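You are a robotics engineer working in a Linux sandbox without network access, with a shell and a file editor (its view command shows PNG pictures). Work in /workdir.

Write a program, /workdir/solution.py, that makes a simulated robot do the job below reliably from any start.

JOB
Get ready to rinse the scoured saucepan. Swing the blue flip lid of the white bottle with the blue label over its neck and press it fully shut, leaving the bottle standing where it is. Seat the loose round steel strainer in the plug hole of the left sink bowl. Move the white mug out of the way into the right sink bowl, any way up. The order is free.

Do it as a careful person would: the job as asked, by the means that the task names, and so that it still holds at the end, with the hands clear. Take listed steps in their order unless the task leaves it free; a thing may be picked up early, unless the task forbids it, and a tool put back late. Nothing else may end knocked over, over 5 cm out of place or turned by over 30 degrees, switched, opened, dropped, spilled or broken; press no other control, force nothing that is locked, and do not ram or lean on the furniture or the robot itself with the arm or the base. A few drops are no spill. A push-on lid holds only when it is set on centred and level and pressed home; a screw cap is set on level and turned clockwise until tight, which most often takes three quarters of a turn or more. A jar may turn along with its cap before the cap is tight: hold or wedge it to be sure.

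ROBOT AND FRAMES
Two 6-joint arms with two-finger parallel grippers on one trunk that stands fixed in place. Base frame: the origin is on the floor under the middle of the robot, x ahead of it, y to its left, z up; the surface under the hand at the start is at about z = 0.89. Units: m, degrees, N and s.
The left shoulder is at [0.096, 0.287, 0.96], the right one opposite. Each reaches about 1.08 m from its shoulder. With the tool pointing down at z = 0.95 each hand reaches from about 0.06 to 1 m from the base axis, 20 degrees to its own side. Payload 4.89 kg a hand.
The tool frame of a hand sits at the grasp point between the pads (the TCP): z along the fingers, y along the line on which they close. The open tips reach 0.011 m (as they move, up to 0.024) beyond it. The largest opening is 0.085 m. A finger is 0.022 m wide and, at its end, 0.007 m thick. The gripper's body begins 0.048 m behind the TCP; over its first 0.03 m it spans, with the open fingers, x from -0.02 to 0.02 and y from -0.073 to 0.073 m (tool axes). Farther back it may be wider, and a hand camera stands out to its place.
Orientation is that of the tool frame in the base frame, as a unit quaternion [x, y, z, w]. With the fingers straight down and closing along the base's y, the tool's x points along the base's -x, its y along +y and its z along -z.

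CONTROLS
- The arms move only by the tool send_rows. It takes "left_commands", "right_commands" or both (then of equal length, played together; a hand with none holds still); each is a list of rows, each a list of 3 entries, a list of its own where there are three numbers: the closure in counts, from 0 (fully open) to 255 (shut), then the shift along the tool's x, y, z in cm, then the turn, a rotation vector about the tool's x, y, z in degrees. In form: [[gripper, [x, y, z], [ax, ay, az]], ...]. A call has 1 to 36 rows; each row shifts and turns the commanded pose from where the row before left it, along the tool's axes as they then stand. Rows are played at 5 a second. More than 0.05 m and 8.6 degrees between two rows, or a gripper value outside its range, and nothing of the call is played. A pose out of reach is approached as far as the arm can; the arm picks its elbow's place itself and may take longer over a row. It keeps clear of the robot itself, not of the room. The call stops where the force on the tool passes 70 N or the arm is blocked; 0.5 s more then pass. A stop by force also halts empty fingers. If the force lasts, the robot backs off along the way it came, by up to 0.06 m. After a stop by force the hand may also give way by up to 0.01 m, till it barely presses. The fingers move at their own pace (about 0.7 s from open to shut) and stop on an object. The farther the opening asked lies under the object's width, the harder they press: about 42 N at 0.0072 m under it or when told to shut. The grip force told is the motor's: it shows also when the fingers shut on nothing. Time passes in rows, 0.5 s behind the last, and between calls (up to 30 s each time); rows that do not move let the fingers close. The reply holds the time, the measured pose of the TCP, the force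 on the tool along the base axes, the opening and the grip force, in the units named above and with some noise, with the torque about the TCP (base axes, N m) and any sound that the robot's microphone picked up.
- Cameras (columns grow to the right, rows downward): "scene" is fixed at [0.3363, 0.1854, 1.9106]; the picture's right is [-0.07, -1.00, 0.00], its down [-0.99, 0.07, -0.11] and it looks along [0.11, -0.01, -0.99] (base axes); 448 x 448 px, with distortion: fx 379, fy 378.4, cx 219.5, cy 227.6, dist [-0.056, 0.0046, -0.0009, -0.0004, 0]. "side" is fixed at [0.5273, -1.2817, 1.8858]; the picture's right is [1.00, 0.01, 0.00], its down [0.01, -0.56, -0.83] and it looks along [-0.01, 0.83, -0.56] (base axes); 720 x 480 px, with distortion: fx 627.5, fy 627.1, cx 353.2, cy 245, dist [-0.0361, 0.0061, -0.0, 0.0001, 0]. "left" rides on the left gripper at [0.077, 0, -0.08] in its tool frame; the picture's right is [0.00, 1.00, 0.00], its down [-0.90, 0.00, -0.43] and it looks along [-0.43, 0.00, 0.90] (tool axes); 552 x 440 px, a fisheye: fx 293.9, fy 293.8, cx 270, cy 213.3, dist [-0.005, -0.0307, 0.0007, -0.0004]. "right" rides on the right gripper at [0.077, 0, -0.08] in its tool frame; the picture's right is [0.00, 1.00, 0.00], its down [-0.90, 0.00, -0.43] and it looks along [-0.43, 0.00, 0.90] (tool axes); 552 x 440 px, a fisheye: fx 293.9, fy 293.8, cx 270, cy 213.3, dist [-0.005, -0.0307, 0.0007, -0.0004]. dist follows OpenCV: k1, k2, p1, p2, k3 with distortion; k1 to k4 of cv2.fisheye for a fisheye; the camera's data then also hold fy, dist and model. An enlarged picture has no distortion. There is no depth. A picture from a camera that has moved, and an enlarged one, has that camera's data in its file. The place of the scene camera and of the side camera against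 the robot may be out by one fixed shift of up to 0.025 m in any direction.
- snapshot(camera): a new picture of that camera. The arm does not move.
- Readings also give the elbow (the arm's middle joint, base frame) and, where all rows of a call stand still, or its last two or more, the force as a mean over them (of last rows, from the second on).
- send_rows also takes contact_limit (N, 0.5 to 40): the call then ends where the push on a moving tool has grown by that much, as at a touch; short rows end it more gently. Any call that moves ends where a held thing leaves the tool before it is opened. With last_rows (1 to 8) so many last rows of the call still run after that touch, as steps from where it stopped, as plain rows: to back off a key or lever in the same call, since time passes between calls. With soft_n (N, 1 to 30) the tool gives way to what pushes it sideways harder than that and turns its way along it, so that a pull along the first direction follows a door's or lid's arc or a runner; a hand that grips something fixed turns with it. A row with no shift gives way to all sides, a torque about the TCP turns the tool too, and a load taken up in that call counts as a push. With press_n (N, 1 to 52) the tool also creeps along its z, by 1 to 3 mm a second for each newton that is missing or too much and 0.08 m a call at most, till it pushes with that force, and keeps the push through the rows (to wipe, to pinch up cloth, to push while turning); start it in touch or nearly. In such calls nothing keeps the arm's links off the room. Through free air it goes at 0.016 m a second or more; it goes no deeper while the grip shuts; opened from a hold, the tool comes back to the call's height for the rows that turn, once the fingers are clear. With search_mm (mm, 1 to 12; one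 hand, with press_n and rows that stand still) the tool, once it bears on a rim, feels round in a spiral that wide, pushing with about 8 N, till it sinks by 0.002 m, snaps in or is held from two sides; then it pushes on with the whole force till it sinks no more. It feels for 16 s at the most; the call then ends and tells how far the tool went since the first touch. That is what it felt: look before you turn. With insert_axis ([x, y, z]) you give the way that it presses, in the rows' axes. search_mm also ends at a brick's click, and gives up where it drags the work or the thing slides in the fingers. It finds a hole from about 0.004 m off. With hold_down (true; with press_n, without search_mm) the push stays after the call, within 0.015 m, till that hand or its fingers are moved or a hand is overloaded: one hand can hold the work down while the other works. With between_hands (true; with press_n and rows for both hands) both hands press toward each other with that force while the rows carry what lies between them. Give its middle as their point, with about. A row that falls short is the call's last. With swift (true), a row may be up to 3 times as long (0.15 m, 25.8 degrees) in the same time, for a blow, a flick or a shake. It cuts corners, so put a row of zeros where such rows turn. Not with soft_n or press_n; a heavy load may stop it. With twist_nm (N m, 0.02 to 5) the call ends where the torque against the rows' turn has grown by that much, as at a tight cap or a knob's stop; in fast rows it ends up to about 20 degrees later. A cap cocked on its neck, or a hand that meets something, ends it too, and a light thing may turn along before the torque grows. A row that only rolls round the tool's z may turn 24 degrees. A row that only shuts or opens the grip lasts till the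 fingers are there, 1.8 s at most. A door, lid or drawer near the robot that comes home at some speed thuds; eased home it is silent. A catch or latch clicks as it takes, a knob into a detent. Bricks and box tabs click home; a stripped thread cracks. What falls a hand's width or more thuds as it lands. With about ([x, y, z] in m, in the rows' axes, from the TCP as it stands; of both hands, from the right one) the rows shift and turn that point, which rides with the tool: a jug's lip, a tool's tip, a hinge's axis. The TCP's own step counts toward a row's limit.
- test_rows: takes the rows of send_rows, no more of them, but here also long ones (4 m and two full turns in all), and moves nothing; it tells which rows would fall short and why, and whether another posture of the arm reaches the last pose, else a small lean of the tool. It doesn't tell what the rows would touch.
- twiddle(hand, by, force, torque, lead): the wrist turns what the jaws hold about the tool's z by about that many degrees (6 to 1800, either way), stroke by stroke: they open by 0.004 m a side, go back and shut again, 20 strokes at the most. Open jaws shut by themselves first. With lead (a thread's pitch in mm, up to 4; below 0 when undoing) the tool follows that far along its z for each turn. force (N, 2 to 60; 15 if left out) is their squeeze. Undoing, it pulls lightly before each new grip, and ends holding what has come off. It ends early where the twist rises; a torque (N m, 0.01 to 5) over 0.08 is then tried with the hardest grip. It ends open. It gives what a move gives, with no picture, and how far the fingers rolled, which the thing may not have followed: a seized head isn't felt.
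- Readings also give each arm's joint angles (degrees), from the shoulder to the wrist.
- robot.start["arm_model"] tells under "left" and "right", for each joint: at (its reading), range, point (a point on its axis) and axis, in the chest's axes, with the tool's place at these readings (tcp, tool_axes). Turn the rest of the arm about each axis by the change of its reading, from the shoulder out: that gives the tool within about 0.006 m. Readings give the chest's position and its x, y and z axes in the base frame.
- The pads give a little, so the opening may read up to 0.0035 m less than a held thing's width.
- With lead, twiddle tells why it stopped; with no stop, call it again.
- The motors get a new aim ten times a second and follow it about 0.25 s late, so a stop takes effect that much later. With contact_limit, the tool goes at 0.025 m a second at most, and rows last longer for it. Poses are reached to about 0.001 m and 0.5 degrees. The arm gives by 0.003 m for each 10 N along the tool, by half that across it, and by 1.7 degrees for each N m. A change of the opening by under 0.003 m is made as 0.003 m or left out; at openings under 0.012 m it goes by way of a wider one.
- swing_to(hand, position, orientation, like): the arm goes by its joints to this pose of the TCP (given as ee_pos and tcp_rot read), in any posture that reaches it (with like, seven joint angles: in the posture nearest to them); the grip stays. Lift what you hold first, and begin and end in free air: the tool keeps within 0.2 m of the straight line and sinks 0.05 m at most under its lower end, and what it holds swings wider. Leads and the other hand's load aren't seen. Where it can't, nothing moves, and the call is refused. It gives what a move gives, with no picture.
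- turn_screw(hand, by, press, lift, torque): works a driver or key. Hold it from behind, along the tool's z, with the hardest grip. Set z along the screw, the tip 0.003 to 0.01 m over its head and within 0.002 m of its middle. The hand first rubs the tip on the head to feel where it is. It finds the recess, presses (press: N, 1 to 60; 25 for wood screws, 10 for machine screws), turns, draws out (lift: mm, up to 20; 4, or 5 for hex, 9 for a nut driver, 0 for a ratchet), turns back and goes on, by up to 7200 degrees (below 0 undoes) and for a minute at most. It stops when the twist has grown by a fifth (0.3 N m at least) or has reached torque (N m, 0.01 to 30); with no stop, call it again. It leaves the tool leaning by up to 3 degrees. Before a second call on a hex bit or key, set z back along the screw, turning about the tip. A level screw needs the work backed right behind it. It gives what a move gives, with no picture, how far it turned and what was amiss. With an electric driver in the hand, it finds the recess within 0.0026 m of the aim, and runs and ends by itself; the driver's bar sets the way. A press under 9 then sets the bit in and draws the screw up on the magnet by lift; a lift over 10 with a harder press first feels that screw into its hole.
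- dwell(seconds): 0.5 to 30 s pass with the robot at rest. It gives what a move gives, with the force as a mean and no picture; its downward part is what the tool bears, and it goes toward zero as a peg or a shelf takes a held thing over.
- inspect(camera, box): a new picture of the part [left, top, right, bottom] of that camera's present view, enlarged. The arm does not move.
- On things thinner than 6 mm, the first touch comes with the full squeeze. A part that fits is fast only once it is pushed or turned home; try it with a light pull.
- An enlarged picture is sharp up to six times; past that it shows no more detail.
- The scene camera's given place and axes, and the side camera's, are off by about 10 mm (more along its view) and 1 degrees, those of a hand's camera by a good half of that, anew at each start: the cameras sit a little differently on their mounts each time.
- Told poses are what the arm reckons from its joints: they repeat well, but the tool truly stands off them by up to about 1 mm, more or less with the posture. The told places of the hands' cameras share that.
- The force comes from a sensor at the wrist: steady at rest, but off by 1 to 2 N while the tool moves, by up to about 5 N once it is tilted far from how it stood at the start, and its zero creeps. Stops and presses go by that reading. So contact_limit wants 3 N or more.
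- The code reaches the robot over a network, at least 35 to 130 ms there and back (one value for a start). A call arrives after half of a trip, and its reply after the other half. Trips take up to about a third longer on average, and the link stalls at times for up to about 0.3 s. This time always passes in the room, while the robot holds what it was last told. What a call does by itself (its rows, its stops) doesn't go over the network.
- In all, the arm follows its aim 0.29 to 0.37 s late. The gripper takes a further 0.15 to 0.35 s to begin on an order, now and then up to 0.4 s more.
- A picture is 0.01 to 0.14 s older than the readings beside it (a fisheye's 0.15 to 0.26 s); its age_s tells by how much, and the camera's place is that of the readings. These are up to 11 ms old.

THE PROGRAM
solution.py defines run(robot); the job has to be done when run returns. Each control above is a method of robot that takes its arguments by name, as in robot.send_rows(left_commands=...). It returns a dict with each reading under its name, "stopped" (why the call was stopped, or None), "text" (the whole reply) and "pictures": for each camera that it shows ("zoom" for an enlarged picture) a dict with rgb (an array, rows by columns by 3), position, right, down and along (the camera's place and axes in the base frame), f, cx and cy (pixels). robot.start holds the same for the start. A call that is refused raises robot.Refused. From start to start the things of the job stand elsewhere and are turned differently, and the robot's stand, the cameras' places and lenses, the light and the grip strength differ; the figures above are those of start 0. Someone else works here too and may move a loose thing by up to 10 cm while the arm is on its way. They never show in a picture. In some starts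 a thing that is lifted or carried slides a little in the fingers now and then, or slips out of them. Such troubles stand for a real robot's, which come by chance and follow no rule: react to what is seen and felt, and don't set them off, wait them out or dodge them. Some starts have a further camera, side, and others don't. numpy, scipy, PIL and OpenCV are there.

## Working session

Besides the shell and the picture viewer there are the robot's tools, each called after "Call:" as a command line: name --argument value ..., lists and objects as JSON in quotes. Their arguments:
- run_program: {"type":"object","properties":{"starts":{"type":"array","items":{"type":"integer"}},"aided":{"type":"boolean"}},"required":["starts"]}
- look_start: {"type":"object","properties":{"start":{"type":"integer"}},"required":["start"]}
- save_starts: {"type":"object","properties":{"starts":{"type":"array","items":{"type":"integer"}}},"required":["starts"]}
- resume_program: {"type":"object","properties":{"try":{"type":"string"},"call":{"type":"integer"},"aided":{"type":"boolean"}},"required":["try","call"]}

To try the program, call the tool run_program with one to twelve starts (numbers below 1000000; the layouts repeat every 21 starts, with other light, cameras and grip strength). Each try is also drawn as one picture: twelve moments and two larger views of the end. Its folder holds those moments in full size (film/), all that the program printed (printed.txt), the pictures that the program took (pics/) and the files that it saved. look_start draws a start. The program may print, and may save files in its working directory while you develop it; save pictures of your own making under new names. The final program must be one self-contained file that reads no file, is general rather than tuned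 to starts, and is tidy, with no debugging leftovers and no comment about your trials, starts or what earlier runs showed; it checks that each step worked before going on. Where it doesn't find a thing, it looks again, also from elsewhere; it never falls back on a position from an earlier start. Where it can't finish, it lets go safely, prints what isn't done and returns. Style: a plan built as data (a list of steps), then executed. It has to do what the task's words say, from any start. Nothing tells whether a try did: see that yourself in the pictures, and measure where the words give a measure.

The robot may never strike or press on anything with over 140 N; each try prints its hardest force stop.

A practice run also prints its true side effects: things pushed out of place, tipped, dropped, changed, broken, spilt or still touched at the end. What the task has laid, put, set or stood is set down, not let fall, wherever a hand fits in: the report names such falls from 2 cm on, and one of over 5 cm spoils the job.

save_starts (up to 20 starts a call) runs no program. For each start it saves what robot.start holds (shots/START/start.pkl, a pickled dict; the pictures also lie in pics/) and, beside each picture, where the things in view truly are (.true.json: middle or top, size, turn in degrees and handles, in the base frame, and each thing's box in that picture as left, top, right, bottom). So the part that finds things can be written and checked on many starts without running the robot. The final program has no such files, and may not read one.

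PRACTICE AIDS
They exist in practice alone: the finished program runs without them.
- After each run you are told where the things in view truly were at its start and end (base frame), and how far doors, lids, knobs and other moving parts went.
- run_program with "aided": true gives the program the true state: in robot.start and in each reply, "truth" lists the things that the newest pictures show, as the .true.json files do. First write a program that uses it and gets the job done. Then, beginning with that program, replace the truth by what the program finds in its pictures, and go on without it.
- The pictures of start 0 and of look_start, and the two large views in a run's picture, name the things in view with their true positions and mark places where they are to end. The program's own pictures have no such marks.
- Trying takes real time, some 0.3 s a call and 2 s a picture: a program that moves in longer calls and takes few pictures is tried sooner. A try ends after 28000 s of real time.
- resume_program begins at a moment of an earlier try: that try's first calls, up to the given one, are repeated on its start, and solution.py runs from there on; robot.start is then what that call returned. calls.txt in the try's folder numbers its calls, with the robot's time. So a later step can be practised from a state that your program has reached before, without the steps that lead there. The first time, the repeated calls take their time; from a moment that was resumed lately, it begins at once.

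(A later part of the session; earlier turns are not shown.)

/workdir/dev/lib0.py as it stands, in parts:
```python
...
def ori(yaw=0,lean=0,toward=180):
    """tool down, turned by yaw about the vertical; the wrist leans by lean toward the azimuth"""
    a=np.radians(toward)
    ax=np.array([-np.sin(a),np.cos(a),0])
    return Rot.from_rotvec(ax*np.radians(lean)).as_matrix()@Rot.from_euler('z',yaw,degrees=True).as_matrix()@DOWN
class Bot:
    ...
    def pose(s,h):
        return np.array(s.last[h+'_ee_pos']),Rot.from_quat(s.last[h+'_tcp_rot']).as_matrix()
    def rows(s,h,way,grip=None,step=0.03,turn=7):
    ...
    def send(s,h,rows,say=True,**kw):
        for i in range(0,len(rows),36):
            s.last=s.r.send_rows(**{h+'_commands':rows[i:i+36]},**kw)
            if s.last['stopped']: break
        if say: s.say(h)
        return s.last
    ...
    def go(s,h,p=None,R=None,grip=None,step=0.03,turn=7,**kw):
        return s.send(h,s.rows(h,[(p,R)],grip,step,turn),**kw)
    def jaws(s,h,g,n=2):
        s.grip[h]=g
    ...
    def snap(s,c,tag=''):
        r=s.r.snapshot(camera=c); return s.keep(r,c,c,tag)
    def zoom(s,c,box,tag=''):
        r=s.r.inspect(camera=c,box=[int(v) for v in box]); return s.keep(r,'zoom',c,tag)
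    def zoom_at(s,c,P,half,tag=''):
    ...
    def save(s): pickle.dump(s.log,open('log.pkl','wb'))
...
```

View /workdir/dev/a.png

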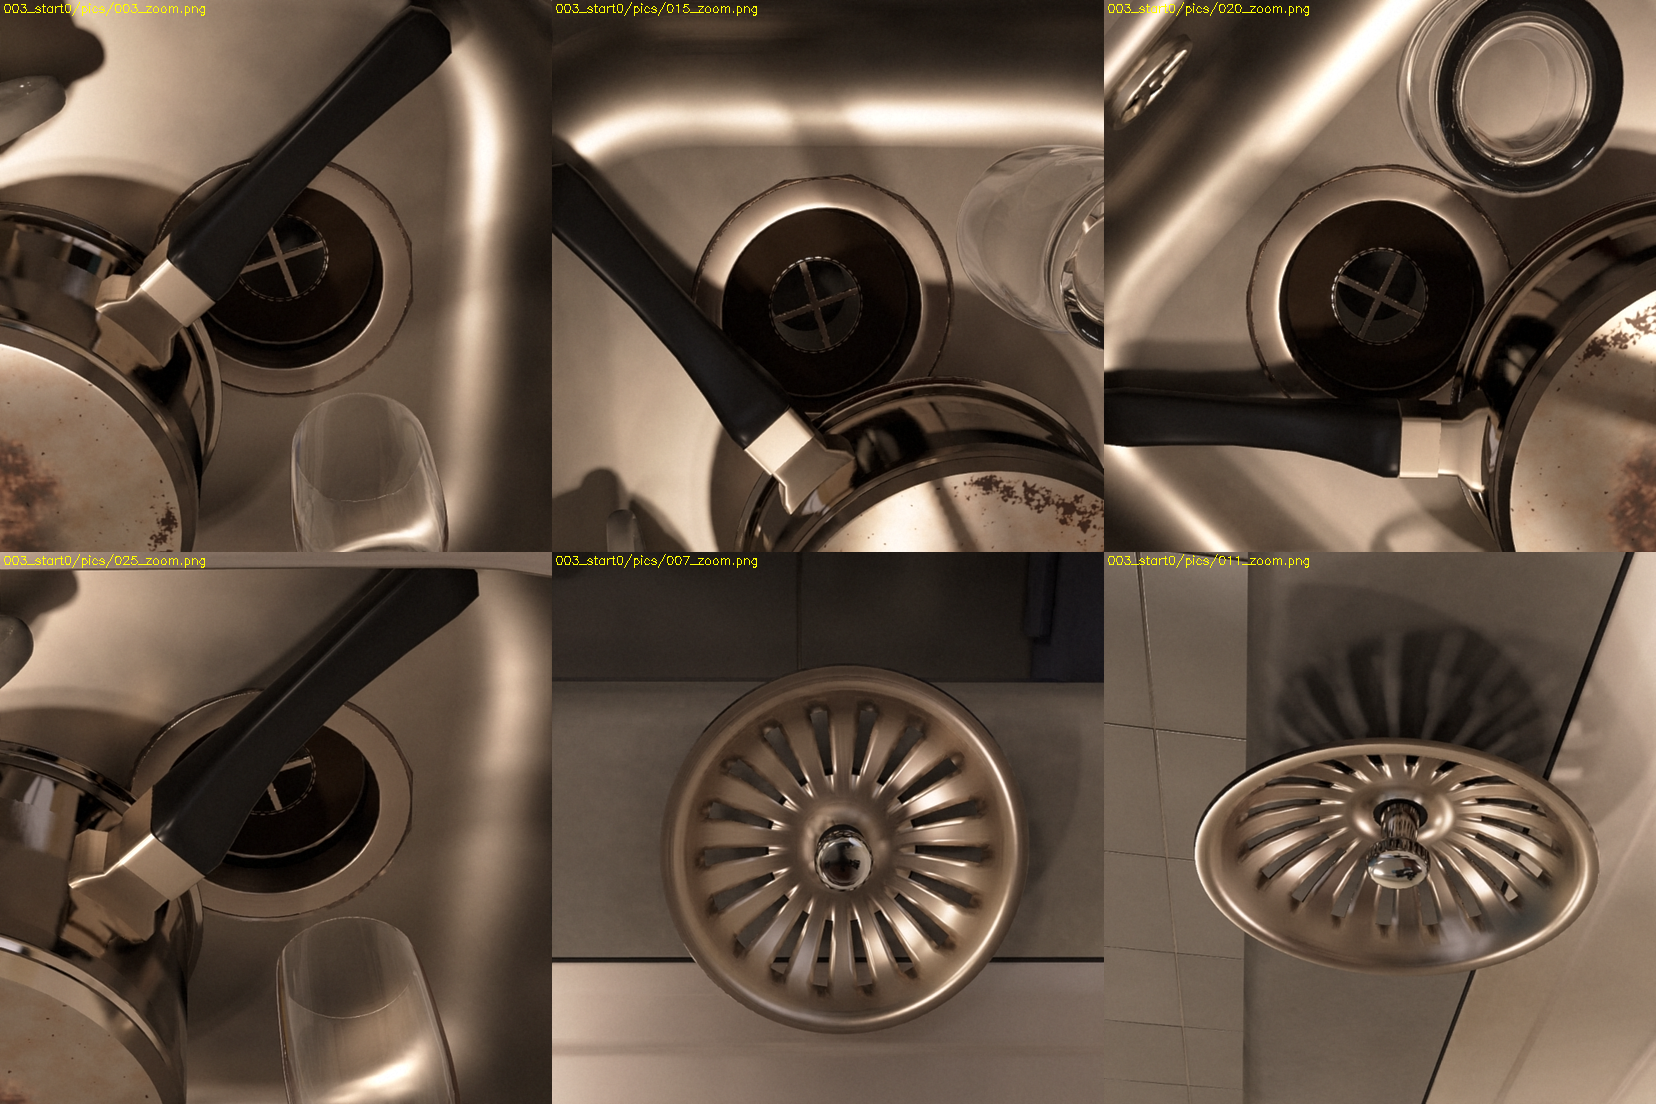

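View /workdir/dev/b.png

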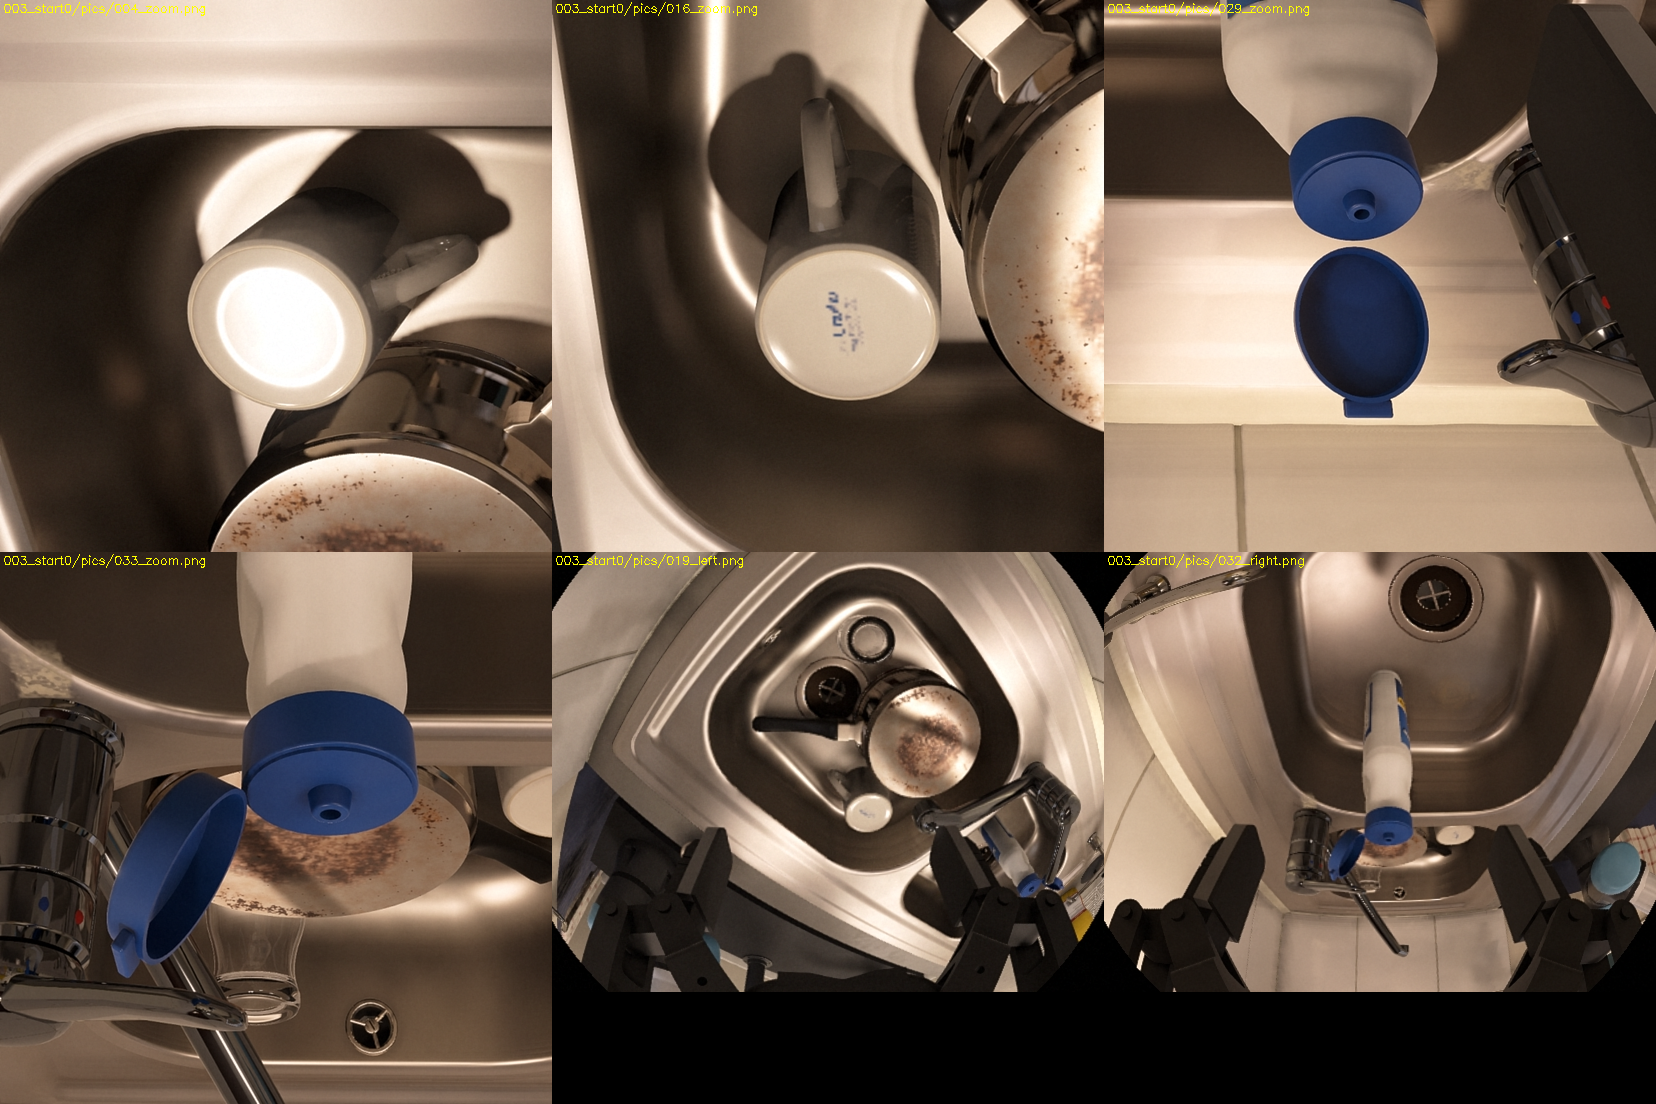

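View /workdir/dev/c.png

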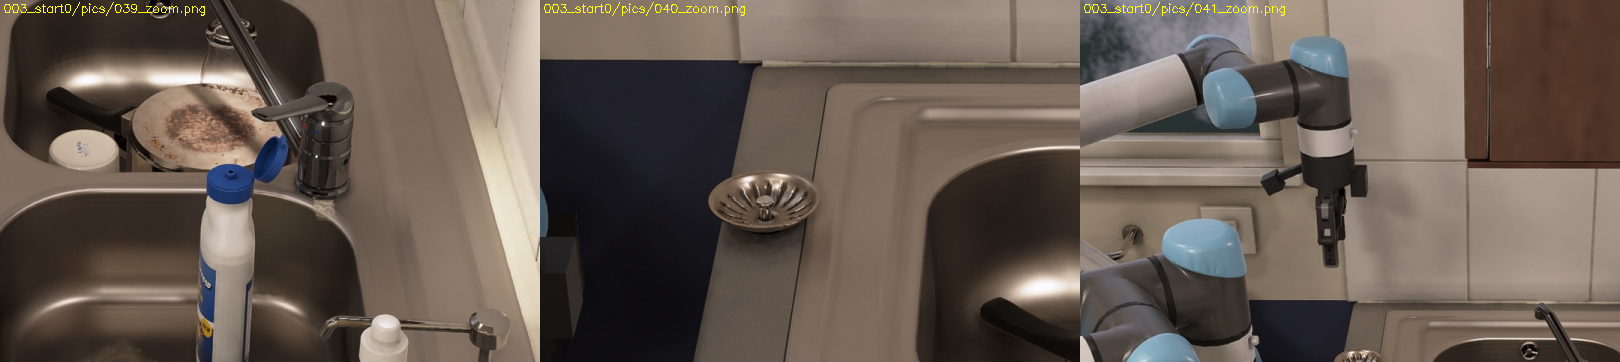

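```bash
cd /workdir; cat >> dev/lib0.py <<'E'
def T(r,name):
    for t in r.get('truth',[]):
        if t['name']==name: return t
def tell(r,*names):
    for n in names:
        t=T(r,n)
        print('   ',n,{k:t[k] for k in('centre','now','tilt','yaw','pivot','foot_top_z') if k in t} if t else None)
E
cat > dev/e2.py <<'E'
def run(robot):
    b=Bot(robot)
    piv=np.array(T(robot.start,'cream cleaner flip lid')['pivot'])
    b.go('right',[0.47,-0.05,1.10],ori(90),grip=255)
    R=ori(90)
    tip=np.array([0,0,0.024])
    b.go('right',piv+[0.055,-0.005,0.08]+tip,R)
    b.go('right',piv+[0.055,-0.005,0.022]+tip,R,contact_limit=5)
    b.snap('right'); b.zoom_at('side',piv,50)
    for k in range(16):
        x=0.04-0.004*k
        r=b.go('right',piv+[x,-0.005,0.024]+tip,R,step=0.002)
        tell(r,'cream cleaner','cream cleaner flip lid')
        t=T(r,'cream cleaner')
        if k%4==3: b.zoom_at('side',piv,50)
        if t and t['tilt']>2: 
            b.go('right',piv+[0.05,-0.005,0.024]+tip,R,step=0.002); break
    b.snap('right'); b.zoom_at('side',piv,50)
    b.go('right',b.pose('right')[0]+[0,0,0.05])
    b.save()
E
cat dev/lib0.py dev/e2.py > solution.py
```

```text
(no output)
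```

Call:
run_program --starts '[0]' --aided true

```text
start 0: the program ran to its end; ended at 20 s after 14 calls; force stops 0; side effects: none; picture: runs/004_start0/film.png
truly, at the start (base frame, m): cream cleaner flip lid middle [0.673, 0.02, 0.995], turned to 120.0 degrees (shut 0.0, open 150.0); sink strainer middle [0.329, 0.373, 0.91], turned -173.0 degrees; left plug hole top [0.584, 0.385, 0.749], turned -90.0 degrees; mug middle [0.51, 0.258, 0.813], turned 102.0 degrees; right sink bowl top [0.594, -0.051, 0.773], turned -90.0 degrees; cream cleaner middle [0.64, 0.02, 0.876], turned -90.0 degrees; tap spout middle [0.691, 0.194, 0.954], turned to 0.0 degrees (shut 0.0, open 113.0); tap lever middle [0.721, 0.12, 0.988], turned to -0.0 degrees (shut 0.0, open 24.0); sponge middle [0.5, -0.345, 0.916]; drinking glass middle [0.665, 0.419, 0.829], turned -90.0 degrees; tap heat control middle [0.733, 0.131, 0.963], turned to 45.0 degrees (shut 45.0, open -45.0); saucepan middle [0.588, 0.322, 0.818], turned 134.0 degrees; soap pump middle [0.801, -0.175, 0.976], slid to -0.0 (shut 0.0, open 0.013); steel scourer middle [0.613, -0.344, 0.915]; washing-up liquid middle [0.715, -0.345, 1.012], turned -15.0 degrees
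truly, at the end (base frame, m): cream cleaner flip lid middle [0.673, 0.02, 0.995], turned to 120.3 degrees (shut 0.0, open 150.0); sink strainer middle [0.329, 0.373, 0.91], turned -173.0 degrees; left plug hole top [0.584, 0.385, 0.749], turned -90.0 degrees; mug middle [0.51, 0.258, 0.813], turned 102.0 degrees; right sink bowl top [0.594, -0.051, 0.773], turned -90.0 degrees; tap lever middle [0.721, 0.12, 0.988], turned to -0.0 degrees (shut 0.0, open 24.0); tap heat control middle [0.733, 0.131, 0.963], turned to 45.0 degrees (shut 45.0, open -45.0); tap spout middle [0.691, 0.194, 0.954], turned to 0.0 degrees (shut 0.0, open 113.0); cream cleaner middle [0.64, 0.02, 0.876], turned -90.0 degrees; soap pump middle [0.801, -0.175, 0.976], slid to -0.0 (shut 0.0, open 0.013); washing-up liquid middle [0.715, -0.345, 1.012], turned -15.0 degrees; saucepan middle [0.588, 0.322, 0.818], turned 134.0 degrees; drinking glass middle [0.665, 0.419, 0.829], turned -90.0 degrees; steel scourer middle [0.613, -0.344, 0.915]; sink plug middle [0.825, -0.35, 0.916], turned -90.0 degrees; sponge middle [0.5, -0.345, 0.916]
truly, parts that move: cream cleaner flip lid turns from 0 (shut) to 150 (open) degrees: 120 at the start, 119.3 to 126.1 on the way, 120.3 at the end; tap spout turns from 0 (shut) to 113 (open) degrees: 0 at the start, 0 to 0 on the way, 0 at the end; tap lever turns from 0 (shut) to 24 (open) degrees: -0 at the start, -0 to -0 on the way, -0 at the end; tap heat control turns from 45 (shut) to -45 (open) degrees: 45 at the start, 45 to 45 on the way, 45 at the end; soap pump slides from 0 (shut) to 13 (open) mm: -0 at the start, -0 to -0 on the way, -0 at the end
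3.4 right [0.4702, -0.0504, 1.0999] F [0.0, 0.3, -0.1] T [-0.04, -0.01, 0.01] w 0.0 33.4 stop None {}
5.9 right [0.7151, 0.0147, 1.0842] F [-0.7, 0.3, -0.4] T [-0.05, -0.1, 0.0] w 0.0 33.3 stop None {}
8.9 right [0.715, 0.0147, 1.0262] F [-0.7, 0.2, 0.4] T [-0.02, -0.1, 0.02] w 0.0 33.4 stop None {}
11.3 right [0.7001, 0.0146, 1.0277] F [0.5, 0.4, -0.2] T [-0.05, 0.08, -0.01] w 0.0 34.0 stop None {}
    cream cleaner {'centre': [0.64, 0.02, 0.876], 'tilt': 0, 'yaw': -90.0, 'foot_top_z': [0.773, 0.978]}
    cream cleaner flip lid {'centre': [0.673, 0.02, 0.995], 'now': 120.0, 'pivot': [0.66, 0.02, 0.98]}
12.7 right [0.6958, 0.0149, 1.0284] F [1.3, 0.8, 0.4] T [-0.04, 0.09, -0.03] w 0.0 33.7 stop None {}
    cream cleaner {'centre': [0.64, 0.02, 0.876], 'tilt': 0, 'yaw': -90.0, 'foot_top_z': [0.773, 0.979]}
    cream cleaner flip lid {'centre': [0.673, 0.02, 0.996], 'now': 119.3, 'pivot': [0.659, 0.02, 0.98]}
13.8 right [0.6923, 0.0151, 1.0278] F [0.6, 0.5, 0.4] T [-0.05, 0.0, -0.01] w 0.0 33.5 stop None {}
    cream cleaner {'centre': [0.637, 0.02, 0.876], 'tilt': 2, 'yaw': -90.0, 'foot_top_z': [0.773, 0.979]}
    cream cleaner flip lid {'centre': [0.668, 0.02, 0.996], 'now': 123.6, 'pivot': [0.654, 0.02, 0.981]}
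15.1 right [0.6877, 0.0156, 1.028] F [0.7, 0.2, 0.4] T [-0.04, 0.02, -0.01] w 0.0 33.3 stop None {}
    cream cleaner {'centre': [0.635, 0.02, 0.876], 'tilt': 3, 'yaw': -90.0, 'foot_top_z': [0.773, 0.98]}
    cream cleaner flip lid {'centre': [0.663, 0.02, 0.996], 'now': 126.1, 'pivot': [0.649, 0.02, 0.981]}
18.3 right [0.7108, 0.0149, 1.0276] F [-0.6, 0.4, -0.3] T [-0.06, -0.09, 0.0] w 0.0 33.5 stop None {}
19.5 right [0.711, 0.0148, 1.078] F [0.2, 0.6, -0.7] T [-0.08, 0.02, -0.02] w 0.0 33.2 stop None {}
```

```bash
cd /workdir; cat > dev/e3.py <<'E'
def run(robot):
    b=Bot(robot)
    piv=np.array(T(robot.start,'cream cleaner flip lid')['pivot'])
    b.go('right',[0.45,-0.05,1.10],ori(90),grip=255)
    R=ori(90)
    tip=np.array([0,0,0.024])
    b.go('right',piv+[0.055,-0.002,0.08]+tip,R)
    b.go('right',piv+[0.055,-0.002,0.018]+tip,R,contact_limit=5)
    b.snap('right')
    for a in range(40,160,7):
        c=0.0424*np.array([np.cos(np.radians(a)),0,np.sin(np.radians(a))])
        r=b.go('right',piv+c+[0.007,-0.002,-0.012+max(0,a-90)/90*0.012]+tip,R,step=0.002)
        print(a)
        tell(r,'cream cleaner','cream cleaner flip lid')
        t=T(r,'cream cleaner')
        if a in(54,89,124,152): b.zoom_at('side',piv,50)
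        if t and t['tilt']>2: 
            b.go('right',b.pose('right')[0]+[0.02,0,0],R,step=0.002); break
    b.snap('right'); b.zoom_at('side',piv,50)
    b.go('right',b.pose('right')[0]+[0,0,0.05])
    b.save()
E
cat dev/lib0.py dev/e3.py > solution.py
```

```text
(no output)
```

Call:
run_program --starts '[0]' --aided true

```text
start 0: the program ran to its end; ended at 36 s after 29 calls; force stops 0; side effects: none; picture: runs/005_start0/film.png
truly, at the start (base frame, m): cream cleaner flip lid middle [0.673, 0.02, 0.995], turned to 120.0 degrees (shut 0.0, open 150.0); sink strainer middle [0.329, 0.373, 0.91], turned -173.0 degrees; left plug hole top [0.584, 0.385, 0.749], turned -90.0 degrees; mug middle [0.51, 0.258, 0.813], turned 102.0 degrees; right sink bowl top [0.594, -0.051, 0.773], turned -90.0 degrees; cream cleaner middle [0.64, 0.02, 0.876], turned -90.0 degrees; tap spout middle [0.691, 0.194, 0.954], turned to 0.0 degrees (shut 0.0, open 113.0); tap lever middle [0.721, 0.12, 0.988], turned to -0.0 degrees (shut 0.0, open 24.0); sponge middle [0.5, -0.345, 0.916]; drinking glass middle [0.665, 0.419, 0.829], turned -90.0 degrees; tap heat control middle [0.733, 0.131, 0.963], turned to 45.0 degrees (shut 45.0, open -45.0); saucepan middle [0.588, 0.322, 0.818], turned 134.0 degrees; soap pump middle [0.801, -0.175, 0.976], slid to -0.0 (shut 0.0, open 0.013); steel scourer middle [0.613, -0.344, 0.915]; washing-up liquid middle [0.715, -0.345, 1.012], turned -15.0 degrees
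truly, at the end (base frame, m): cream cleaner flip lid middle [0.64, 0.02, 0.986], turned to 8.1 degrees (shut 0.0, open 150.0); sink strainer middle [0.329, 0.373, 0.91], turned -173.0 degrees; left plug hole top [0.584, 0.385, 0.749], turned -90.0 degrees; mug middle [0.51, 0.258, 0.813], turned 102.0 degrees; right sink bowl top [0.594, -0.051, 0.773], turned -90.0 degrees; tap lever middle [0.721, 0.12, 0.988], turned to -0.0 degrees (shut 0.0, open 24.0); tap heat control middle [0.733, 0.131, 0.963], turned to 45.0 degrees (shut 45.0, open -45.0); cream cleaner middle [0.64, 0.02, 0.876], turned -90.0 degrees; tap spout middle [0.691, 0.194, 0.954], turned to 0.0 degrees (shut 0.0, open 113.0); soap pump middle [0.801, -0.175, 0.976], slid to -0.0 (shut 0.0, open 0.013); saucepan middle [0.588, 0.322, 0.818], turned 134.0 degrees; washing-up liquid middle [0.715, -0.345, 1.012], turned -15.0 degrees; steel scourer middle [0.613, -0.344, 0.915]; drinking glass middle [0.665, 0.419, 0.829], turned -90.0 degrees; sponge middle [0.5, -0.345, 0.916]; sink plug middle [0.825, -0.35, 0.916], turned -90.0 degrees
truly, parts that move: cream cleaner flip lid turns from 0 (shut) to 150 (open) degrees: 120 at the start, 8.1 to 120 on the way, 8.1 at the end; tap spout turns from 0 (shut) to 113 (open) degrees: 0 at the start, 0 to 0 on the way, 0 at the end; tap lever turns from 0 (shut) to 24 (open) degrees: -0 at the start, -0 to -0 on the way, -0 at the end; tap heat control turns from 45 (shut) to -45 (open) degrees: 45 at the start, 45 to 45 on the way, 45 at the end; soap pump slides from 0 (shut) to 13 (open) mm: -0 at the start, -0 to -0 on the way, -0 at the end
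.9 stop None {}
110
    cream cleaner {'centre': [0.64, 0.02, 0.876], 'tilt': 0, 'yaw': -90.0, 'foot_top_z': [0.773, 0.978]}
    cream cleaner flip lid {'centre': [0.651, 0.02, 0.998], 'now': 54.2, 'pivot': [0.66, 0.02, 0.98]}
26.4 right [0.6479, 0.0177, 1.0334] F [0.1, 0.7, -0.2] T [-0.08, -0.01, 0.0] w 0.0 33.7 stop None {}
117
    cream cleaner {'centre': [0.64, 0.02, 0.876], 'tilt': 0, 'yaw': -90.0, 'foot_top_z': [0.773, 0.978]}
    cream cleaner flip lid {'centre': [0.649, 0.02, 0.997], 'now': 46.9, 'pivot': [0.66, 0.02, 0.98]}
27.7 right [0.6433, 0.0182, 1.0319] F [0.4, 0.7, -0.2] T [-0.08, 0.06, 0.01] w 0.0 34.0 stop None {}
124
    cream cleaner {'centre': [0.64, 0.02, 0.876], 'tilt': 0, 'yaw': -90.0, 'foot_top_z': [0.773, 0.978]}
    cream cleaner flip lid {'centre': [0.647, 0.02, 0.996], 'now': 40.6, 'pivot': [0.66, 0.02, 0.98]}
29.1 right [0.6391, 0.0174, 1.03] F [0.5, 0.7, -0.2] T [-0.09, 0.05, -0.01] w 0.0 33.8 stop None {}
131
    cream cleaner {'centre': [0.64, 0.02, 0.876], 'tilt': 0, 'yaw': -90.0, 'foot_top_z': [0.773, 0.978]}
    cream cleaner flip lid {'centre': [0.645, 0.02, 0.994], 'now': 34.0, 'pivot': [0.66, 0.02, 0.98]}
30.4 right [0.6355, 0.0188, 1.026] F [0.2, -0.1, 0.0] T [0.02, 0.02, 0.01] w 0.0 34.1 stop None {}
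138
    cream cleaner {'centre': [0.64, 0.02, 0.876], 'tilt': 0, 'yaw': -90.0, 'foot_top_z': [0.773, 0.978]}
    cream cleaner flip lid {'centre': [0.643, 0.02, 0.992], 'now': 25.3, 'pivot': [0.66, 0.02, 0.98]}
31.7 right [0.6323, 0.0175, 1.0232] F [0.1, 0.9, -0.4] T [-0.11, 0.01, 0.01] w 0.0 33.8 stop None {}
145
    cream cleaner {'centre': [0.64, 0.02, 0.876], 'tilt': 0, 'yaw': -90.0, 'foot_top_z': [0.773, 0.978]}
    cream cleaner flip lid {'centre': [0.642, 0.02, 0.99], 'now': 19.7, 'pivot': [0.66, 0.02, 0.98]}
33.0 right [0.629, 0.0179, 1.0203] F [0.0, -0.1, -0.1] T [0.03, 0.0, 0.0] w 0.0 33.7 stop None {}
152
    cream cleaner {'centre': [0.64, 0.02, 0.876], 'tilt': 0, 'yaw': -90.0, 'foot_top_z': [0.773, 0.978]}
    cream cleaner flip lid {'centre': [0.641, 0.02, 0.988], 'now': 14.0, 'pivot': [0.66, 0.02, 0.98]}
34.4 right [0.6282, 0.0184, 1.0167] F [0.1, 0.4, 0.2] T [-0.05, 0.03, 0.01] w 0.0 34.0 stop None {}
159
    cream cleaner {'centre': [0.64, 0.02, 0.876], 'tilt': 0, 'yaw': -90.0, 'foot_top_z': [0.773, 0.978]}
    cream cleaner flip lid {'centre': [0.64, 0.02, 0.986], 'now': 8.1, 'pivot': [0.66, 0.02, 0.98]}
35.8 right [0.6281, 0.0179, 1.0671] F [0.0, 0.0, -0.8] T [0.0, 0.0, -0.03] w 0.0 34.2 stop None {}
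```

```bash
cd /workdir; cat runs/005_start0/printed.txt | sed "s/'//g; s/cream cleaner//" | cut -c1-110 | head -50
```

```text
3.3 right [0.4501, -0.0503, 1.1006] F [0.0, 0.1, -0.1] T [-0.02, 0.0, 0.01] w 0.0 33.4 stop None {}
6.0 right [0.7148, 0.018, 1.083] F [-0.5, 0.8, -0.3] T [-0.11, -0.08, 0.0] w 0.0 34.2 stop None {}
9.2 right [0.7154, 0.018, 1.0227] F [0.4, 0.2, -0.1] T [-0.04, 0.06, 0.01] w 0.0 34.2 stop None {}
11.8 right [0.6997, 0.0176, 1.019] F [0.4, 0.5, -0.8] T [-0.05, 0.06, 0.0] w 0.0 33.5 stop None {}
40
     {centre: [0.64, 0.02, 0.876], tilt: 0, yaw: -90.0, foot_top_z: [0.773, 0.978]}
     flip lid {centre: [0.673, 0.02, 0.995], now: 120.0, pivot: [0.66, 0.02, 0.98]}
13.1 right [0.6949, 0.0177, 1.023] F [0.0, 0.2, 0.2] T [-0.03, -0.02, -0.01] w 0.0 33.7 stop None {}
47
     {centre: [0.64, 0.02, 0.876], tilt: 0, yaw: -90.0, foot_top_z: [0.773, 0.978]}
     flip lid {centre: [0.671, 0.02, 0.997], now: 112.2, pivot: [0.66, 0.02, 0.98]}
14.4 right [0.6922, 0.0182, 1.0259] F [0.3, 0.6, -0.6] T [-0.07, 0.02, 0.0] w 0.0 32.9 stop None {}
54
     {centre: [0.64, 0.02, 0.876], tilt: 0, yaw: -90.0, foot_top_z: [0.773, 0.978]}
     flip lid {centre: [0.67, 0.02, 0.998], now: 107.8, pivot: [0.66, 0.02, 0.98]}
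15.8 right [0.6879, 0.0183, 1.029] F [0.5, 0.1, -0.5] T [0.0, 0.09, -0.01] w 0.0 33.7 stop None {}
61
     {centre: [0.64, 0.02, 0.876], tilt: 0, yaw: -90.0, foot_top_z: [0.773, 0.978]}
     flip lid {centre: [0.668, 0.02, 0.999], now: 101.1, pivot: [0.66, 0.02, 0.98]}
17.1 right [0.683, 0.0179, 1.0324] F [0.1, 0.1, -0.5] T [0.0, 0.01, -0.02] w 0.0 33.9 stop None {}
68
     {centre: [0.64, 0.02, 0.876], tilt: 0, yaw: -90.0, foot_top_z: [0.773, 0.978]}
     flip lid {centre: [0.665, 0.02, 1.0], now: 94.0, pivot: [0.66, 0.02, 0.98]}
18.4 right [0.6779, 0.0179, 1.0324] F [0.1, 0.1, -0.4] T [-0.01, 0.02, 0.0] w 0.0 33.9 stop None {}
75
     {centre: [0.64, 0.02, 0.876], tilt: 0, yaw: -90.0, foot_top_z: [0.773, 0.978]}
     flip lid {centre: [0.662, 0.02, 1.0], now: 86.1, pivot: [0.66, 0.02, 0.98]}
19.7 right [0.673, 0.0181, 1.0342] F [0.1, 0.4, -0.5] T [-0.04, -0.01, -0.02] w 0.0 33.7 stop None {}
82
     {centre: [0.64, 0.02, 0.876], tilt: 0, yaw: -90.0, foot_top_z: [0.773, 0.978]}
     flip lid {centre: [0.66, 0.02, 1.0], now: 79.9, pivot: [0.66, 0.02, 0.98]}
21.0 right [0.6669, 0.0178, 1.034] F [0.5, 0.5, -0.3] T [-0.06, 0.06, 0.0] w 0.0 33.8 stop None {}
89
     {centre: [0.64, 0.02, 0.876], tilt: 0, yaw: -90.0, foot_top_z: [0.773, 0.978]}
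     flip lid {centre: [0.657, 0.02, 1.0], now: 71.5, pivot: [0.66, 0.02, 0.98]}
22.4 right [0.6632, 0.0178, 1.0347] F [0.3, 0.3, -0.6] T [-0.02, 0.04, 0.0] w 0.0 33.8 stop None {}
96
     {centre: [0.64, 0.02, 0.876], tilt: 0, yaw: -90.0, foot_top_z: [0.773, 0.978]}
     flip lid {centre: [0.655, 0.02, 1.0], now: 66.6, pivot: [0.66, 0.02, 0.98]}
23.7 right [0.6574, 0.0183, 1.0353] F [-0.2, 0.0, 0.0] T [0.01, -0.03, -0.03] w 0.0 33.6 stop None {}
103
     {centre: [0.64, 0.02, 0.876], tilt: 0, yaw: -90.0, foot_top_z: [0.773, 0.978]}
     flip lid {centre: [0.653, 0.02, 0.999], now: 59.4, pivot: [0.66, 0.02, 0.98]}
25.1 right [0.6525, 0.0185, 1.0343] F [0.5, 0.0, -0.1] T [0.01, 0.06, 0.0] w 0.0 33.9 stop None {}
110
     {centre: [0.64, 0.02, 0.876], tilt: 0, yaw: -90.0, foot_top_z: [0.773, 0.978]}
     flip lid {centre: [0.651, 0.02, 0.998], now: 54.2, pivot: [0.66, 0.02, 0.98]}
26.4 right [0.6479, 0.0177, 1.0334] F [0.1, 0.7, -0.2] T [-0.08, -0.01, 0.0] w 0.0 33.7 stop None {}
117
     {centre: [0.64, 0.02, 0.876], tilt: 0, yaw: -90.0, foot_top_z: [0.773, 0.978]}
```

```bash
cd /workdir; cat > dev/e4.py <<'E'
def run(robot):
    b=Bot(robot)
    def at(h,p,R):
        b.go(h,p,R); b.last=robot.dwell(seconds=0.5)
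    RH=[0.584,-0.105,0.77]; LH=[0.584,0.385,0.77]; cap=[0.65,0.02,0.99]
    at('left',[0.38,0.40,1.12],ori())
    for p,R in [([0.47,-0.08,1.12],ori()),([0.60,-0.08,1.12],ori()),([0.60,-0.08,1.10],ori(90)),([0.66,-0.04,1.10],ori(135)),([0.52,-0.08,1.10],ori(-60)),([0.53,-0.10,0.95],ori())]:
        at('right',p,R); b.snap('right','R'); b.zoom_at('right',RH,55,'rhole'); b.zoom_at('right',cap,80,'cap')
    b.zoom('right',[60,250,200,390],'fingerA'); b.zoom('right',[350,250,490,390],'fingerB')
    at('right',[0.45,-0.10,1.10],ori())
    at('right',[0.35,-0.35,1.12],ori())
    for p,R in [([0.47,0.38,1.12],ori()),([0.52,0.25,1.12],ori()),([0.58,0.40,1.12],ori(-60)),([0.60,0.38,1.12],ori(-135)),([0.50,0.20,1.12],ori(-60)),([0.52,0.25,1.12],ori(80))]:
        at('left',p,R); b.snap('left','L'); b.zoom_at('left',LH,70,'lhole'); b.zoom_at('left',[0.51,0.25,0.83],70,'mug'); b.zoom_at('left',[0.62,0.30,1.0],70,'spout')
    for p,R in [([0.52,0.0,1.12],ori(0)),([0.52,-0.06,1.12],ori(-90)),([0.56,-0.09,1.10],ori(60))]:
        at('left',p,R); b.snap('left','L'); b.zoom_at('left',RH,55,'rhole')
    at('left',[0.45,0.2,1.12],ori())
    for p,R in [([0.36,0.37,1.04],ori(0)),([0.33,0.33,1.0],ori(70)),([0.33,0.37,0.98],ori(-90))]:
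        at('left',p,R); b.snap('left','L'); b.zoom_at('left',[0.329,0.373,0.91],90,'strainer')
    b.save()
E
cat dev/lib0.py dev/e4.py > solution.py
```

```text
(no output)
```

Call:
run_program --starts '[0]' --aided true

```text
start 0: the program ran to its end; ended at 77 s after 100 calls; force stops 0; side effects: none; picture: runs/006_start0/film.png
truly, at the start (base frame, m): cream cleaner flip lid middle [0.673, 0.02, 0.995], turned to 120.0 degrees (shut 0.0, open 150.0); sink strainer middle [0.329, 0.373, 0.91], turned -173.0 degrees; left plug hole top [0.584, 0.385, 0.749], turned -90.0 degrees; mug middle [0.51, 0.258, 0.813], turned 102.0 degrees; right sink bowl top [0.594, -0.051, 0.773], turned -90.0 degrees; cream cleaner middle [0.64, 0.02, 0.876], turned -90.0 degrees; tap spout middle [0.691, 0.194, 0.954], turned to 0.0 degrees (shut 0.0, open 113.0); tap lever middle [0.721, 0.12, 0.988], turned to -0.0 degrees (shut 0.0, open 24.0); sponge middle [0.5, -0.345, 0.916]; drinking glass middle [0.665, 0.419, 0.829], turned -90.0 degrees; tap heat control middle [0.733, 0.131, 0.963], turned to 45.0 degrees (shut 45.0, open -45.0); saucepan middle [0.588, 0.322, 0.818], turned 134.0 degrees; soap pump middle [0.801, -0.175, 0.976], slid to -0.0 (shut 0.0, open 0.013); steel scourer middle [0.613, -0.344, 0.915]; washing-up liquid middle [0.715, -0.345, 1.012], turned -15.0 degrees
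truly, at the end (base frame, m): cream cleaner flip lid middle [0.673, 0.02, 0.995], turned to 120.0 degrees (shut 0.0, open 150.0); sink strainer middle [0.329, 0.373, 0.91], turned -173.0 degrees; left plug hole top [0.584, 0.385, 0.749], turned -90.0 degrees; mug middle [0.51, 0.258, 0.813], turned 102.0 degrees; right sink bowl top [0.594, -0.051, 0.773], turned -90.0 degrees; tap lever middle [0.721, 0.12, 0.988], turned to -0.0 degrees (shut 0.0, open 24.0); cream cleaner middle [0.64, 0.02, 0.876], turned -90.0 degrees; soap pump middle [0.801, -0.175, 0.976], slid to -0.0 (shut 0.0, open 0.013); tap heat control middle [0.733, 0.131, 0.963], turned to 45.0 degrees (shut 45.0, open -45.0); tap spout middle [0.691, 0.194, 0.954], turned to 0.0 degrees (shut 0.0, open 113.0); lamp switch middle [0.1, 0.595, 1.03], turned to 8.0 degrees (shut -8.0, open 8.0); washing-up liquid middle [0.715, -0.345, 1.012], turned -15.0 degrees; saucepan middle [0.588, 0.322, 0.818], turned 134.0 degrees; steel scourer middle [0.613, -0.344, 0.915]; sponge middle [0.5, -0.345, 0.916]; drinking glass middle [0.665, 0.419, 0.829], turned -90.0 degrees
truly, parts that move: cream cleaner flip lid turns from 0 (shut) to 150 (open) degrees: 120 at the start, 120 to 120 on the way, 120 at the end; tap spout turns from 0 (shut) to 113 (open) degrees: 0 at the start, 0 to 0 on the way, 0 at the end; tap lever turns from 0 (shut) to 24 (open) degrees: -0 at the start, -0 to -0 on the way, -0 at the end; tap heat control turns from 45 (shut) to -45 (open) degrees: 45 at the start, 45 to 45 on the way, 45 at the end; soap pump slides from 0 (shut) to 13 (open) mm: -0 at the start, -0 to -0 on the way, -0 at the end; lamp switch turns from -8 (shut) to 8 (open) degrees: 8 at the start, 8 to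 8 on the way, 8 at the end
1.7 left [0.3793, 0.3998, 1.1206] F [-0.9, -0.2, 0.5] T [0.03, -0.13, 0.01] w 0.0851 0.0 stop None {}
4.1 right [0.4702, -0.0799, 1.1208] F [0.2, 0.7, 0.7] T [-0.11, 0.03, 0.02] w 0.0851 0.1 stop None {}
7.1 right [0.6005, -0.0801, 1.1202] F [-0.4, 0.6, -0.3] T [-0.11, -0.04, 0.0] w 0.0851 0.0 stop None {}
11.7 right [0.6001, -0.0798, 1.0988] F [0.1, 0.3, -0.3] T [-0.03, 0.01, 0.02] w 0.0851 0.0 stop None {}
15.0 right [0.66, -0.0402, 1.0997] F [-0.1, 0.1, 0.0] T [-0.03, -0.04, 0.0] w 0.0851 0.1 stop None {}
19.2 right [0.6067, -0.0549, 1.1003] F [0.0, 0.3, -0.3] T [-0.04, 0.01, -0.02] w 0.0851 0.0 stop None {}
21.4 right [0.6062, -0.0539, 1.0992] F [0.0, 0.4, -0.2] T [-0.04, 0.0, -0.01] w 0.0851 0.0 stop None {}
23.6 right [0.6052, -0.0542, 1.0993] F [-0.1, 0.3, -0.3] T [-0.03, -0.02, -0.01] w 0.0851 0.2 stop None {}
25.6 right [0.6041, -0.0539, 1.0994] F [0.3, 0.3, -0.5] T [-0.02, 0.05, -0.02] w 0.0851 0.1 stop None {}
28.3 left [0.47, 0.38, 1.1194] F [-0.4, 0.4, 0.2] T [-0.05, -0.04, 0.01] w 0.0851 0.1 stop None {}
31.5 left [0.52, 0.2499, 1.1205] F [-0.8, -0.1, 0.3] T [0.02, -0.12, 0.01] w 0.0851 0.1 stop None {}
35.5 left [0.5798, 0.4002, 1.1193] F [-0.1, -0.9, 0.6] T [0.13, -0.03, 0.01] w 0.0851 0.1 stop None {}
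39.7 left [0.6, 0.3802, 1.1201] F [-0.1, 0.1, 0.2] T [-0.02, -0.01, 0.02] w 0.0851 0.1 stop None {}
43.9 left [0.4999, 0.2004, 1.1206] F [-0.2, 0.1, 1.4] T [-0.01, -0.03, 0.01] w 0.0851 0.0 stop None {}
50.2 left [0.5202, 0.25, 1.1211] F [-0.7, -0.9, 0.5] T [0.13, -0.12, 0.0] w 0.0851 0.0 stop None {}
54.6 left [0.52, -0.0001, 1.1185] F [-0.9, 0.0, -0.2] T [0.0, -0.13, 0.01] w 0.0851 0.1 stop None {}
56.7 left [0.5202, 0.0002, 1.1184] F [-1.2, 0.5, -0.4] T [-0.06, -0.16, 0.01] w 0.0851 0.0 stop None {}
58.8 left [0.5202, 0.0002, 1.1184] F [-1.2, 0.4, -0.2] T [-0.04, -0.16, 0.01] w 0.0851 0.1 stop None {}
62.4 left [0.4497, 0.2001, 1.1198] F [0.1, -0.5, 0.8] T [0.08, 0.01, 0.02] w 0.0851 0.2 stop None {}
65.5 left [0.3596, 0.3695, 1.04] F [-0.6, 0.0, 0.7] T [0.02, -0.09, 0.02] w 0.0851 0.1 stop None {}
69.4 left [0.3296, 0.3303, 1.0001] F [-0.4, 0.0, 1.2] T [0.01, -0.06, 0.01] w 0.0851 0.0 stop None {}
75.9 left [0.3293, 0.3696, 0.9791] F [-0.6, -0.2, 0.3] T [0.04, -0.1, 0.01] w 0.0851 0.0 stop None {}
```

```bash
cd /workdir; python3 - <<'E'
s=open('dev/lib0.py').read()
s=s.replace("""        return s.send(h,s.rows(h,[(p,R)],grip,step,turn),**kw)
""","""        p0,R0=s.pose(h); way=[(p,R)]
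        if R is not None:
            y0,y1=[np.degrees(np.arctan2(-M[1,0],-M[0,0])) for M in(R0,R)]
            if abs(y1-y0)>150: way=[((p0+(p0 if p is None else np.array(p)))/2,ori((y0+y1)/2))]+way
        r=s.send(h,s.rows(h,way,grip,step,turn),**kw)
        if p is not None and np.linalg.norm(s.pose(h)[0]-p)>0.004: print('   SHORT',[l for l in r['text'].split('\\n')[17:]])
        return r
""")
open('dev/lib0.py','w').write(s)
E
cat dev/lib0.py dev/e4.py > solution.py
```

```text
(no output)
```

Call:
run_program --starts '[0]' --aided true

```text
start 0: the program ran to its end; ended at 92 s after 100 calls; force stops 0; side effects: none; picture: runs/007_start0/film.png
truly, at the start (base frame, m): cream cleaner flip lid middle [0.673, 0.02, 0.995], turned to 120.0 degrees (shut 0.0, open 150.0); sink strainer middle [0.329, 0.373, 0.91], turned -173.0 degrees; left plug hole top [0.584, 0.385, 0.749], turned -90.0 degrees; mug middle [0.51, 0.258, 0.813], turned 102.0 degrees; right sink bowl top [0.594, -0.051, 0.773], turned -90.0 degrees; cream cleaner middle [0.64, 0.02, 0.876], turned -90.0 degrees; tap spout middle [0.691, 0.194, 0.954], turned to 0.0 degrees (shut 0.0, open 113.0); tap lever middle [0.721, 0.12, 0.988], turned to -0.0 degrees (shut 0.0, open 24.0); sponge middle [0.5, -0.345, 0.916]; drinking glass middle [0.665, 0.419, 0.829], turned -90.0 degrees; tap heat control middle [0.733, 0.131, 0.963], turned to 45.0 degrees (shut 45.0, open -45.0); saucepan middle [0.588, 0.322, 0.818], turned 134.0 degrees; soap pump middle [0.801, -0.175, 0.976], slid to -0.0 (shut 0.0, open 0.013); steel scourer middle [0.613, -0.344, 0.915]; washing-up liquid middle [0.715, -0.345, 1.012], turned -15.0 degrees
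truly, at the end (base frame, m): cream cleaner flip lid middle [0.673, 0.02, 0.995], turned to 120.0 degrees (shut 0.0, open 150.0); sink strainer middle [0.329, 0.373, 0.91], turned -173.0 degrees; left plug hole top [0.584, 0.385, 0.749], turned -90.0 degrees; mug middle [0.51, 0.258, 0.813], turned 102.0 degrees; right sink bowl top [0.594, -0.051, 0.773], turned -90.0 degrees; sponge middle [0.5, -0.345, 0.916]; lamp switch middle [0.1, 0.595, 1.03], turned to 8.0 degrees (shut -8.0, open 8.0); steel scourer middle [0.613, -0.344, 0.915]; saucepan middle [0.588, 0.322, 0.818], turned 134.0 degrees; drinking glass middle [0.665, 0.419, 0.829], turned -90.0 degrees; washing-up liquid middle [0.715, -0.345, 1.012], turned -15.0 degrees; tap spout middle [0.691, 0.194, 0.954], turned to 0.0 degrees (shut 0.0, open 113.0); dishwasher program dial middle [0.305, -0.61, 0.777], turned to 0.0 degrees (shut 0.0, open 240.0)
truly, parts that move: cream cleaner flip lid turns from 0 (shut) to 150 (open) degrees: 120 at the start, 120 to 120 on the way, 120 at the end; tap spout turns from 0 (shut) to 113 (open) degrees: 0 at the start, 0 to 0 on the way, 0 at the end; tap lever turns from 0 (shut) to 24 (open) degrees: -0 at the start, -0 to -0 on the way, -0 at the end; tap heat control turns from 45 (shut) to -45 (open) degrees: 45 at the start, 45 to 45 on the way, 45 at the end; soap pump slides from 0 (shut) to 13 (open) mm: -0 at the start, -0 to -0 on the way, -0 at the end; lamp switch turns from -8 (shut) to 8 (open) degrees: 8 at the start, 8 to 8 on the way, 8 at the end; dishwasher program dial turns from 0 (shut) to 240 (open) degrees: 0 at the start, 0 to 0 on the way, 0 at the end
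1.7 left [0.3791, 0.4, 1.1199] F [-0.9, 0.0, 0.3] T [0.01, -0.12, 0.01] w 0.0851 0.0 stop None {}
4.1 right [0.4703, -0.08, 1.12] F [0.0, 0.7, 0.5] T [-0.1, 0.01, 0.01] w 0.0851 0.1 stop None {}
7.1 right [0.6006, -0.0803, 1.1204] F [0.0, 0.2, -0.3] T [-0.05, 0.01, 0.0] w 0.0851 0.1 stop None {}
11.6 right [0.6, -0.0798, 1.0999] F [0.3, 0.5, -0.1] T [-0.07, 0.05, 0.02] w 0.0851 0.0 stop None {}
15.0 right [0.6596, -0.0399, 1.0995] F [-0.1, 0.0, 0.0] T [-0.01, -0.03, 0.0] w 0.0851 0.1 stop None {}
22.8 right [0.5207, -0.0809, 1.0994] F [0.3, 0.3, 0.2] T [-0.02, 0.05, 0.0] w 0.0851 0.0 stop None {}
26.6 right [0.5297, -0.0993, 0.9503] F [0.0, 0.6, 0.2] T [-0.08, -0.01, 0.01] w 0.0851 0.1 stop None {}
29.8 right [0.4504, -0.1001, 1.1] F [-0.1, 0.6, -0.6] T [-0.08, 0.0, -0.02] w 0.0851 0.1 stop None {}
33.6 right [0.3494, -0.3498, 1.1214] F [0.6, 0.6, -0.4] T [-0.09, 0.1, -0.02] w 0.0851 0.1 stop None {}
36.2 left [0.4705, 0.3798, 1.1197] F [-0.7, -0.3, -0.1] T [0.04, -0.1, 0.02] w 0.0851 0.2 stop None {}
39.3 left [0.5201, 0.2496, 1.1209] F [-0.3, -0.4, 0.5] T [0.05, -0.05, 0.01] w 0.0851 0.1 stop None {}
43.1 left [0.5803, 0.4001, 1.1197] F [-0.5, -0.6, 0.1] T [0.09, -0.08, 0.01] w 0.0851 0.0 stop None {}
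47.4 left [0.6002, 0.3799, 1.1201] F [-0.3, -0.4, 0.6] T [0.05, -0.04, 0.02] w 0.0851 0.1 stop None {}
51.6 left [0.4994, 0.2003, 1.1201] F [-0.5, -0.5, 0.4] T [0.09, -0.08, 0.01] w 0.0851 0.1 stop None {}
57.9 left [0.5201, 0.2496, 1.1202] F [-1.1, 0.3, 0.7] T [-0.04, -0.16, 0.02] w 0.0851 0.0 stop None {}
62.3 left [0.5201, -0.0002, 1.1193] F [-0.5, -0.4, 0.7] T [0.07, -0.07, 0.01] w 0.0851 0.2 stop None {}
66.8 left [0.5204, -0.0601, 1.1199] F [-0.8, -0.9, 0.2] T [0.13, -0.1, 0.02] w 0.0851 0.0 stop None {}
73.1 left [0.5603, -0.0899, 1.1003] F [-0.4, -0.7, 0.5] T [0.09, -0.05, 0.02] w 0.0851 0.2 stop None {}
77.2 left [0.4486, 0.1996, 1.1185] F [-0.1, -0.6, 0.8] T [0.08, -0.03, 0.01] w 0.0851 0.0 stop None {}
80.4 left [0.359, 0.3695, 1.0393] F [-0.1, -0.8, 0.7] T [0.12, -0.03, 0.03] w 0.0851 0.2 stop None {}
84.3 left [0.3302, 0.3297, 0.9998] F [-0.6, -0.6, 0.6] T [0.08, -0.08, 0.02] w 0.0851 0.1 stop None {}
91.0 left [0.3301, 0.37, 0.9804] F [-0.6, 0.3, 1.0] T [-0.04, -0.09, 0.03] w 0.0851 0.2 stop None {}
```

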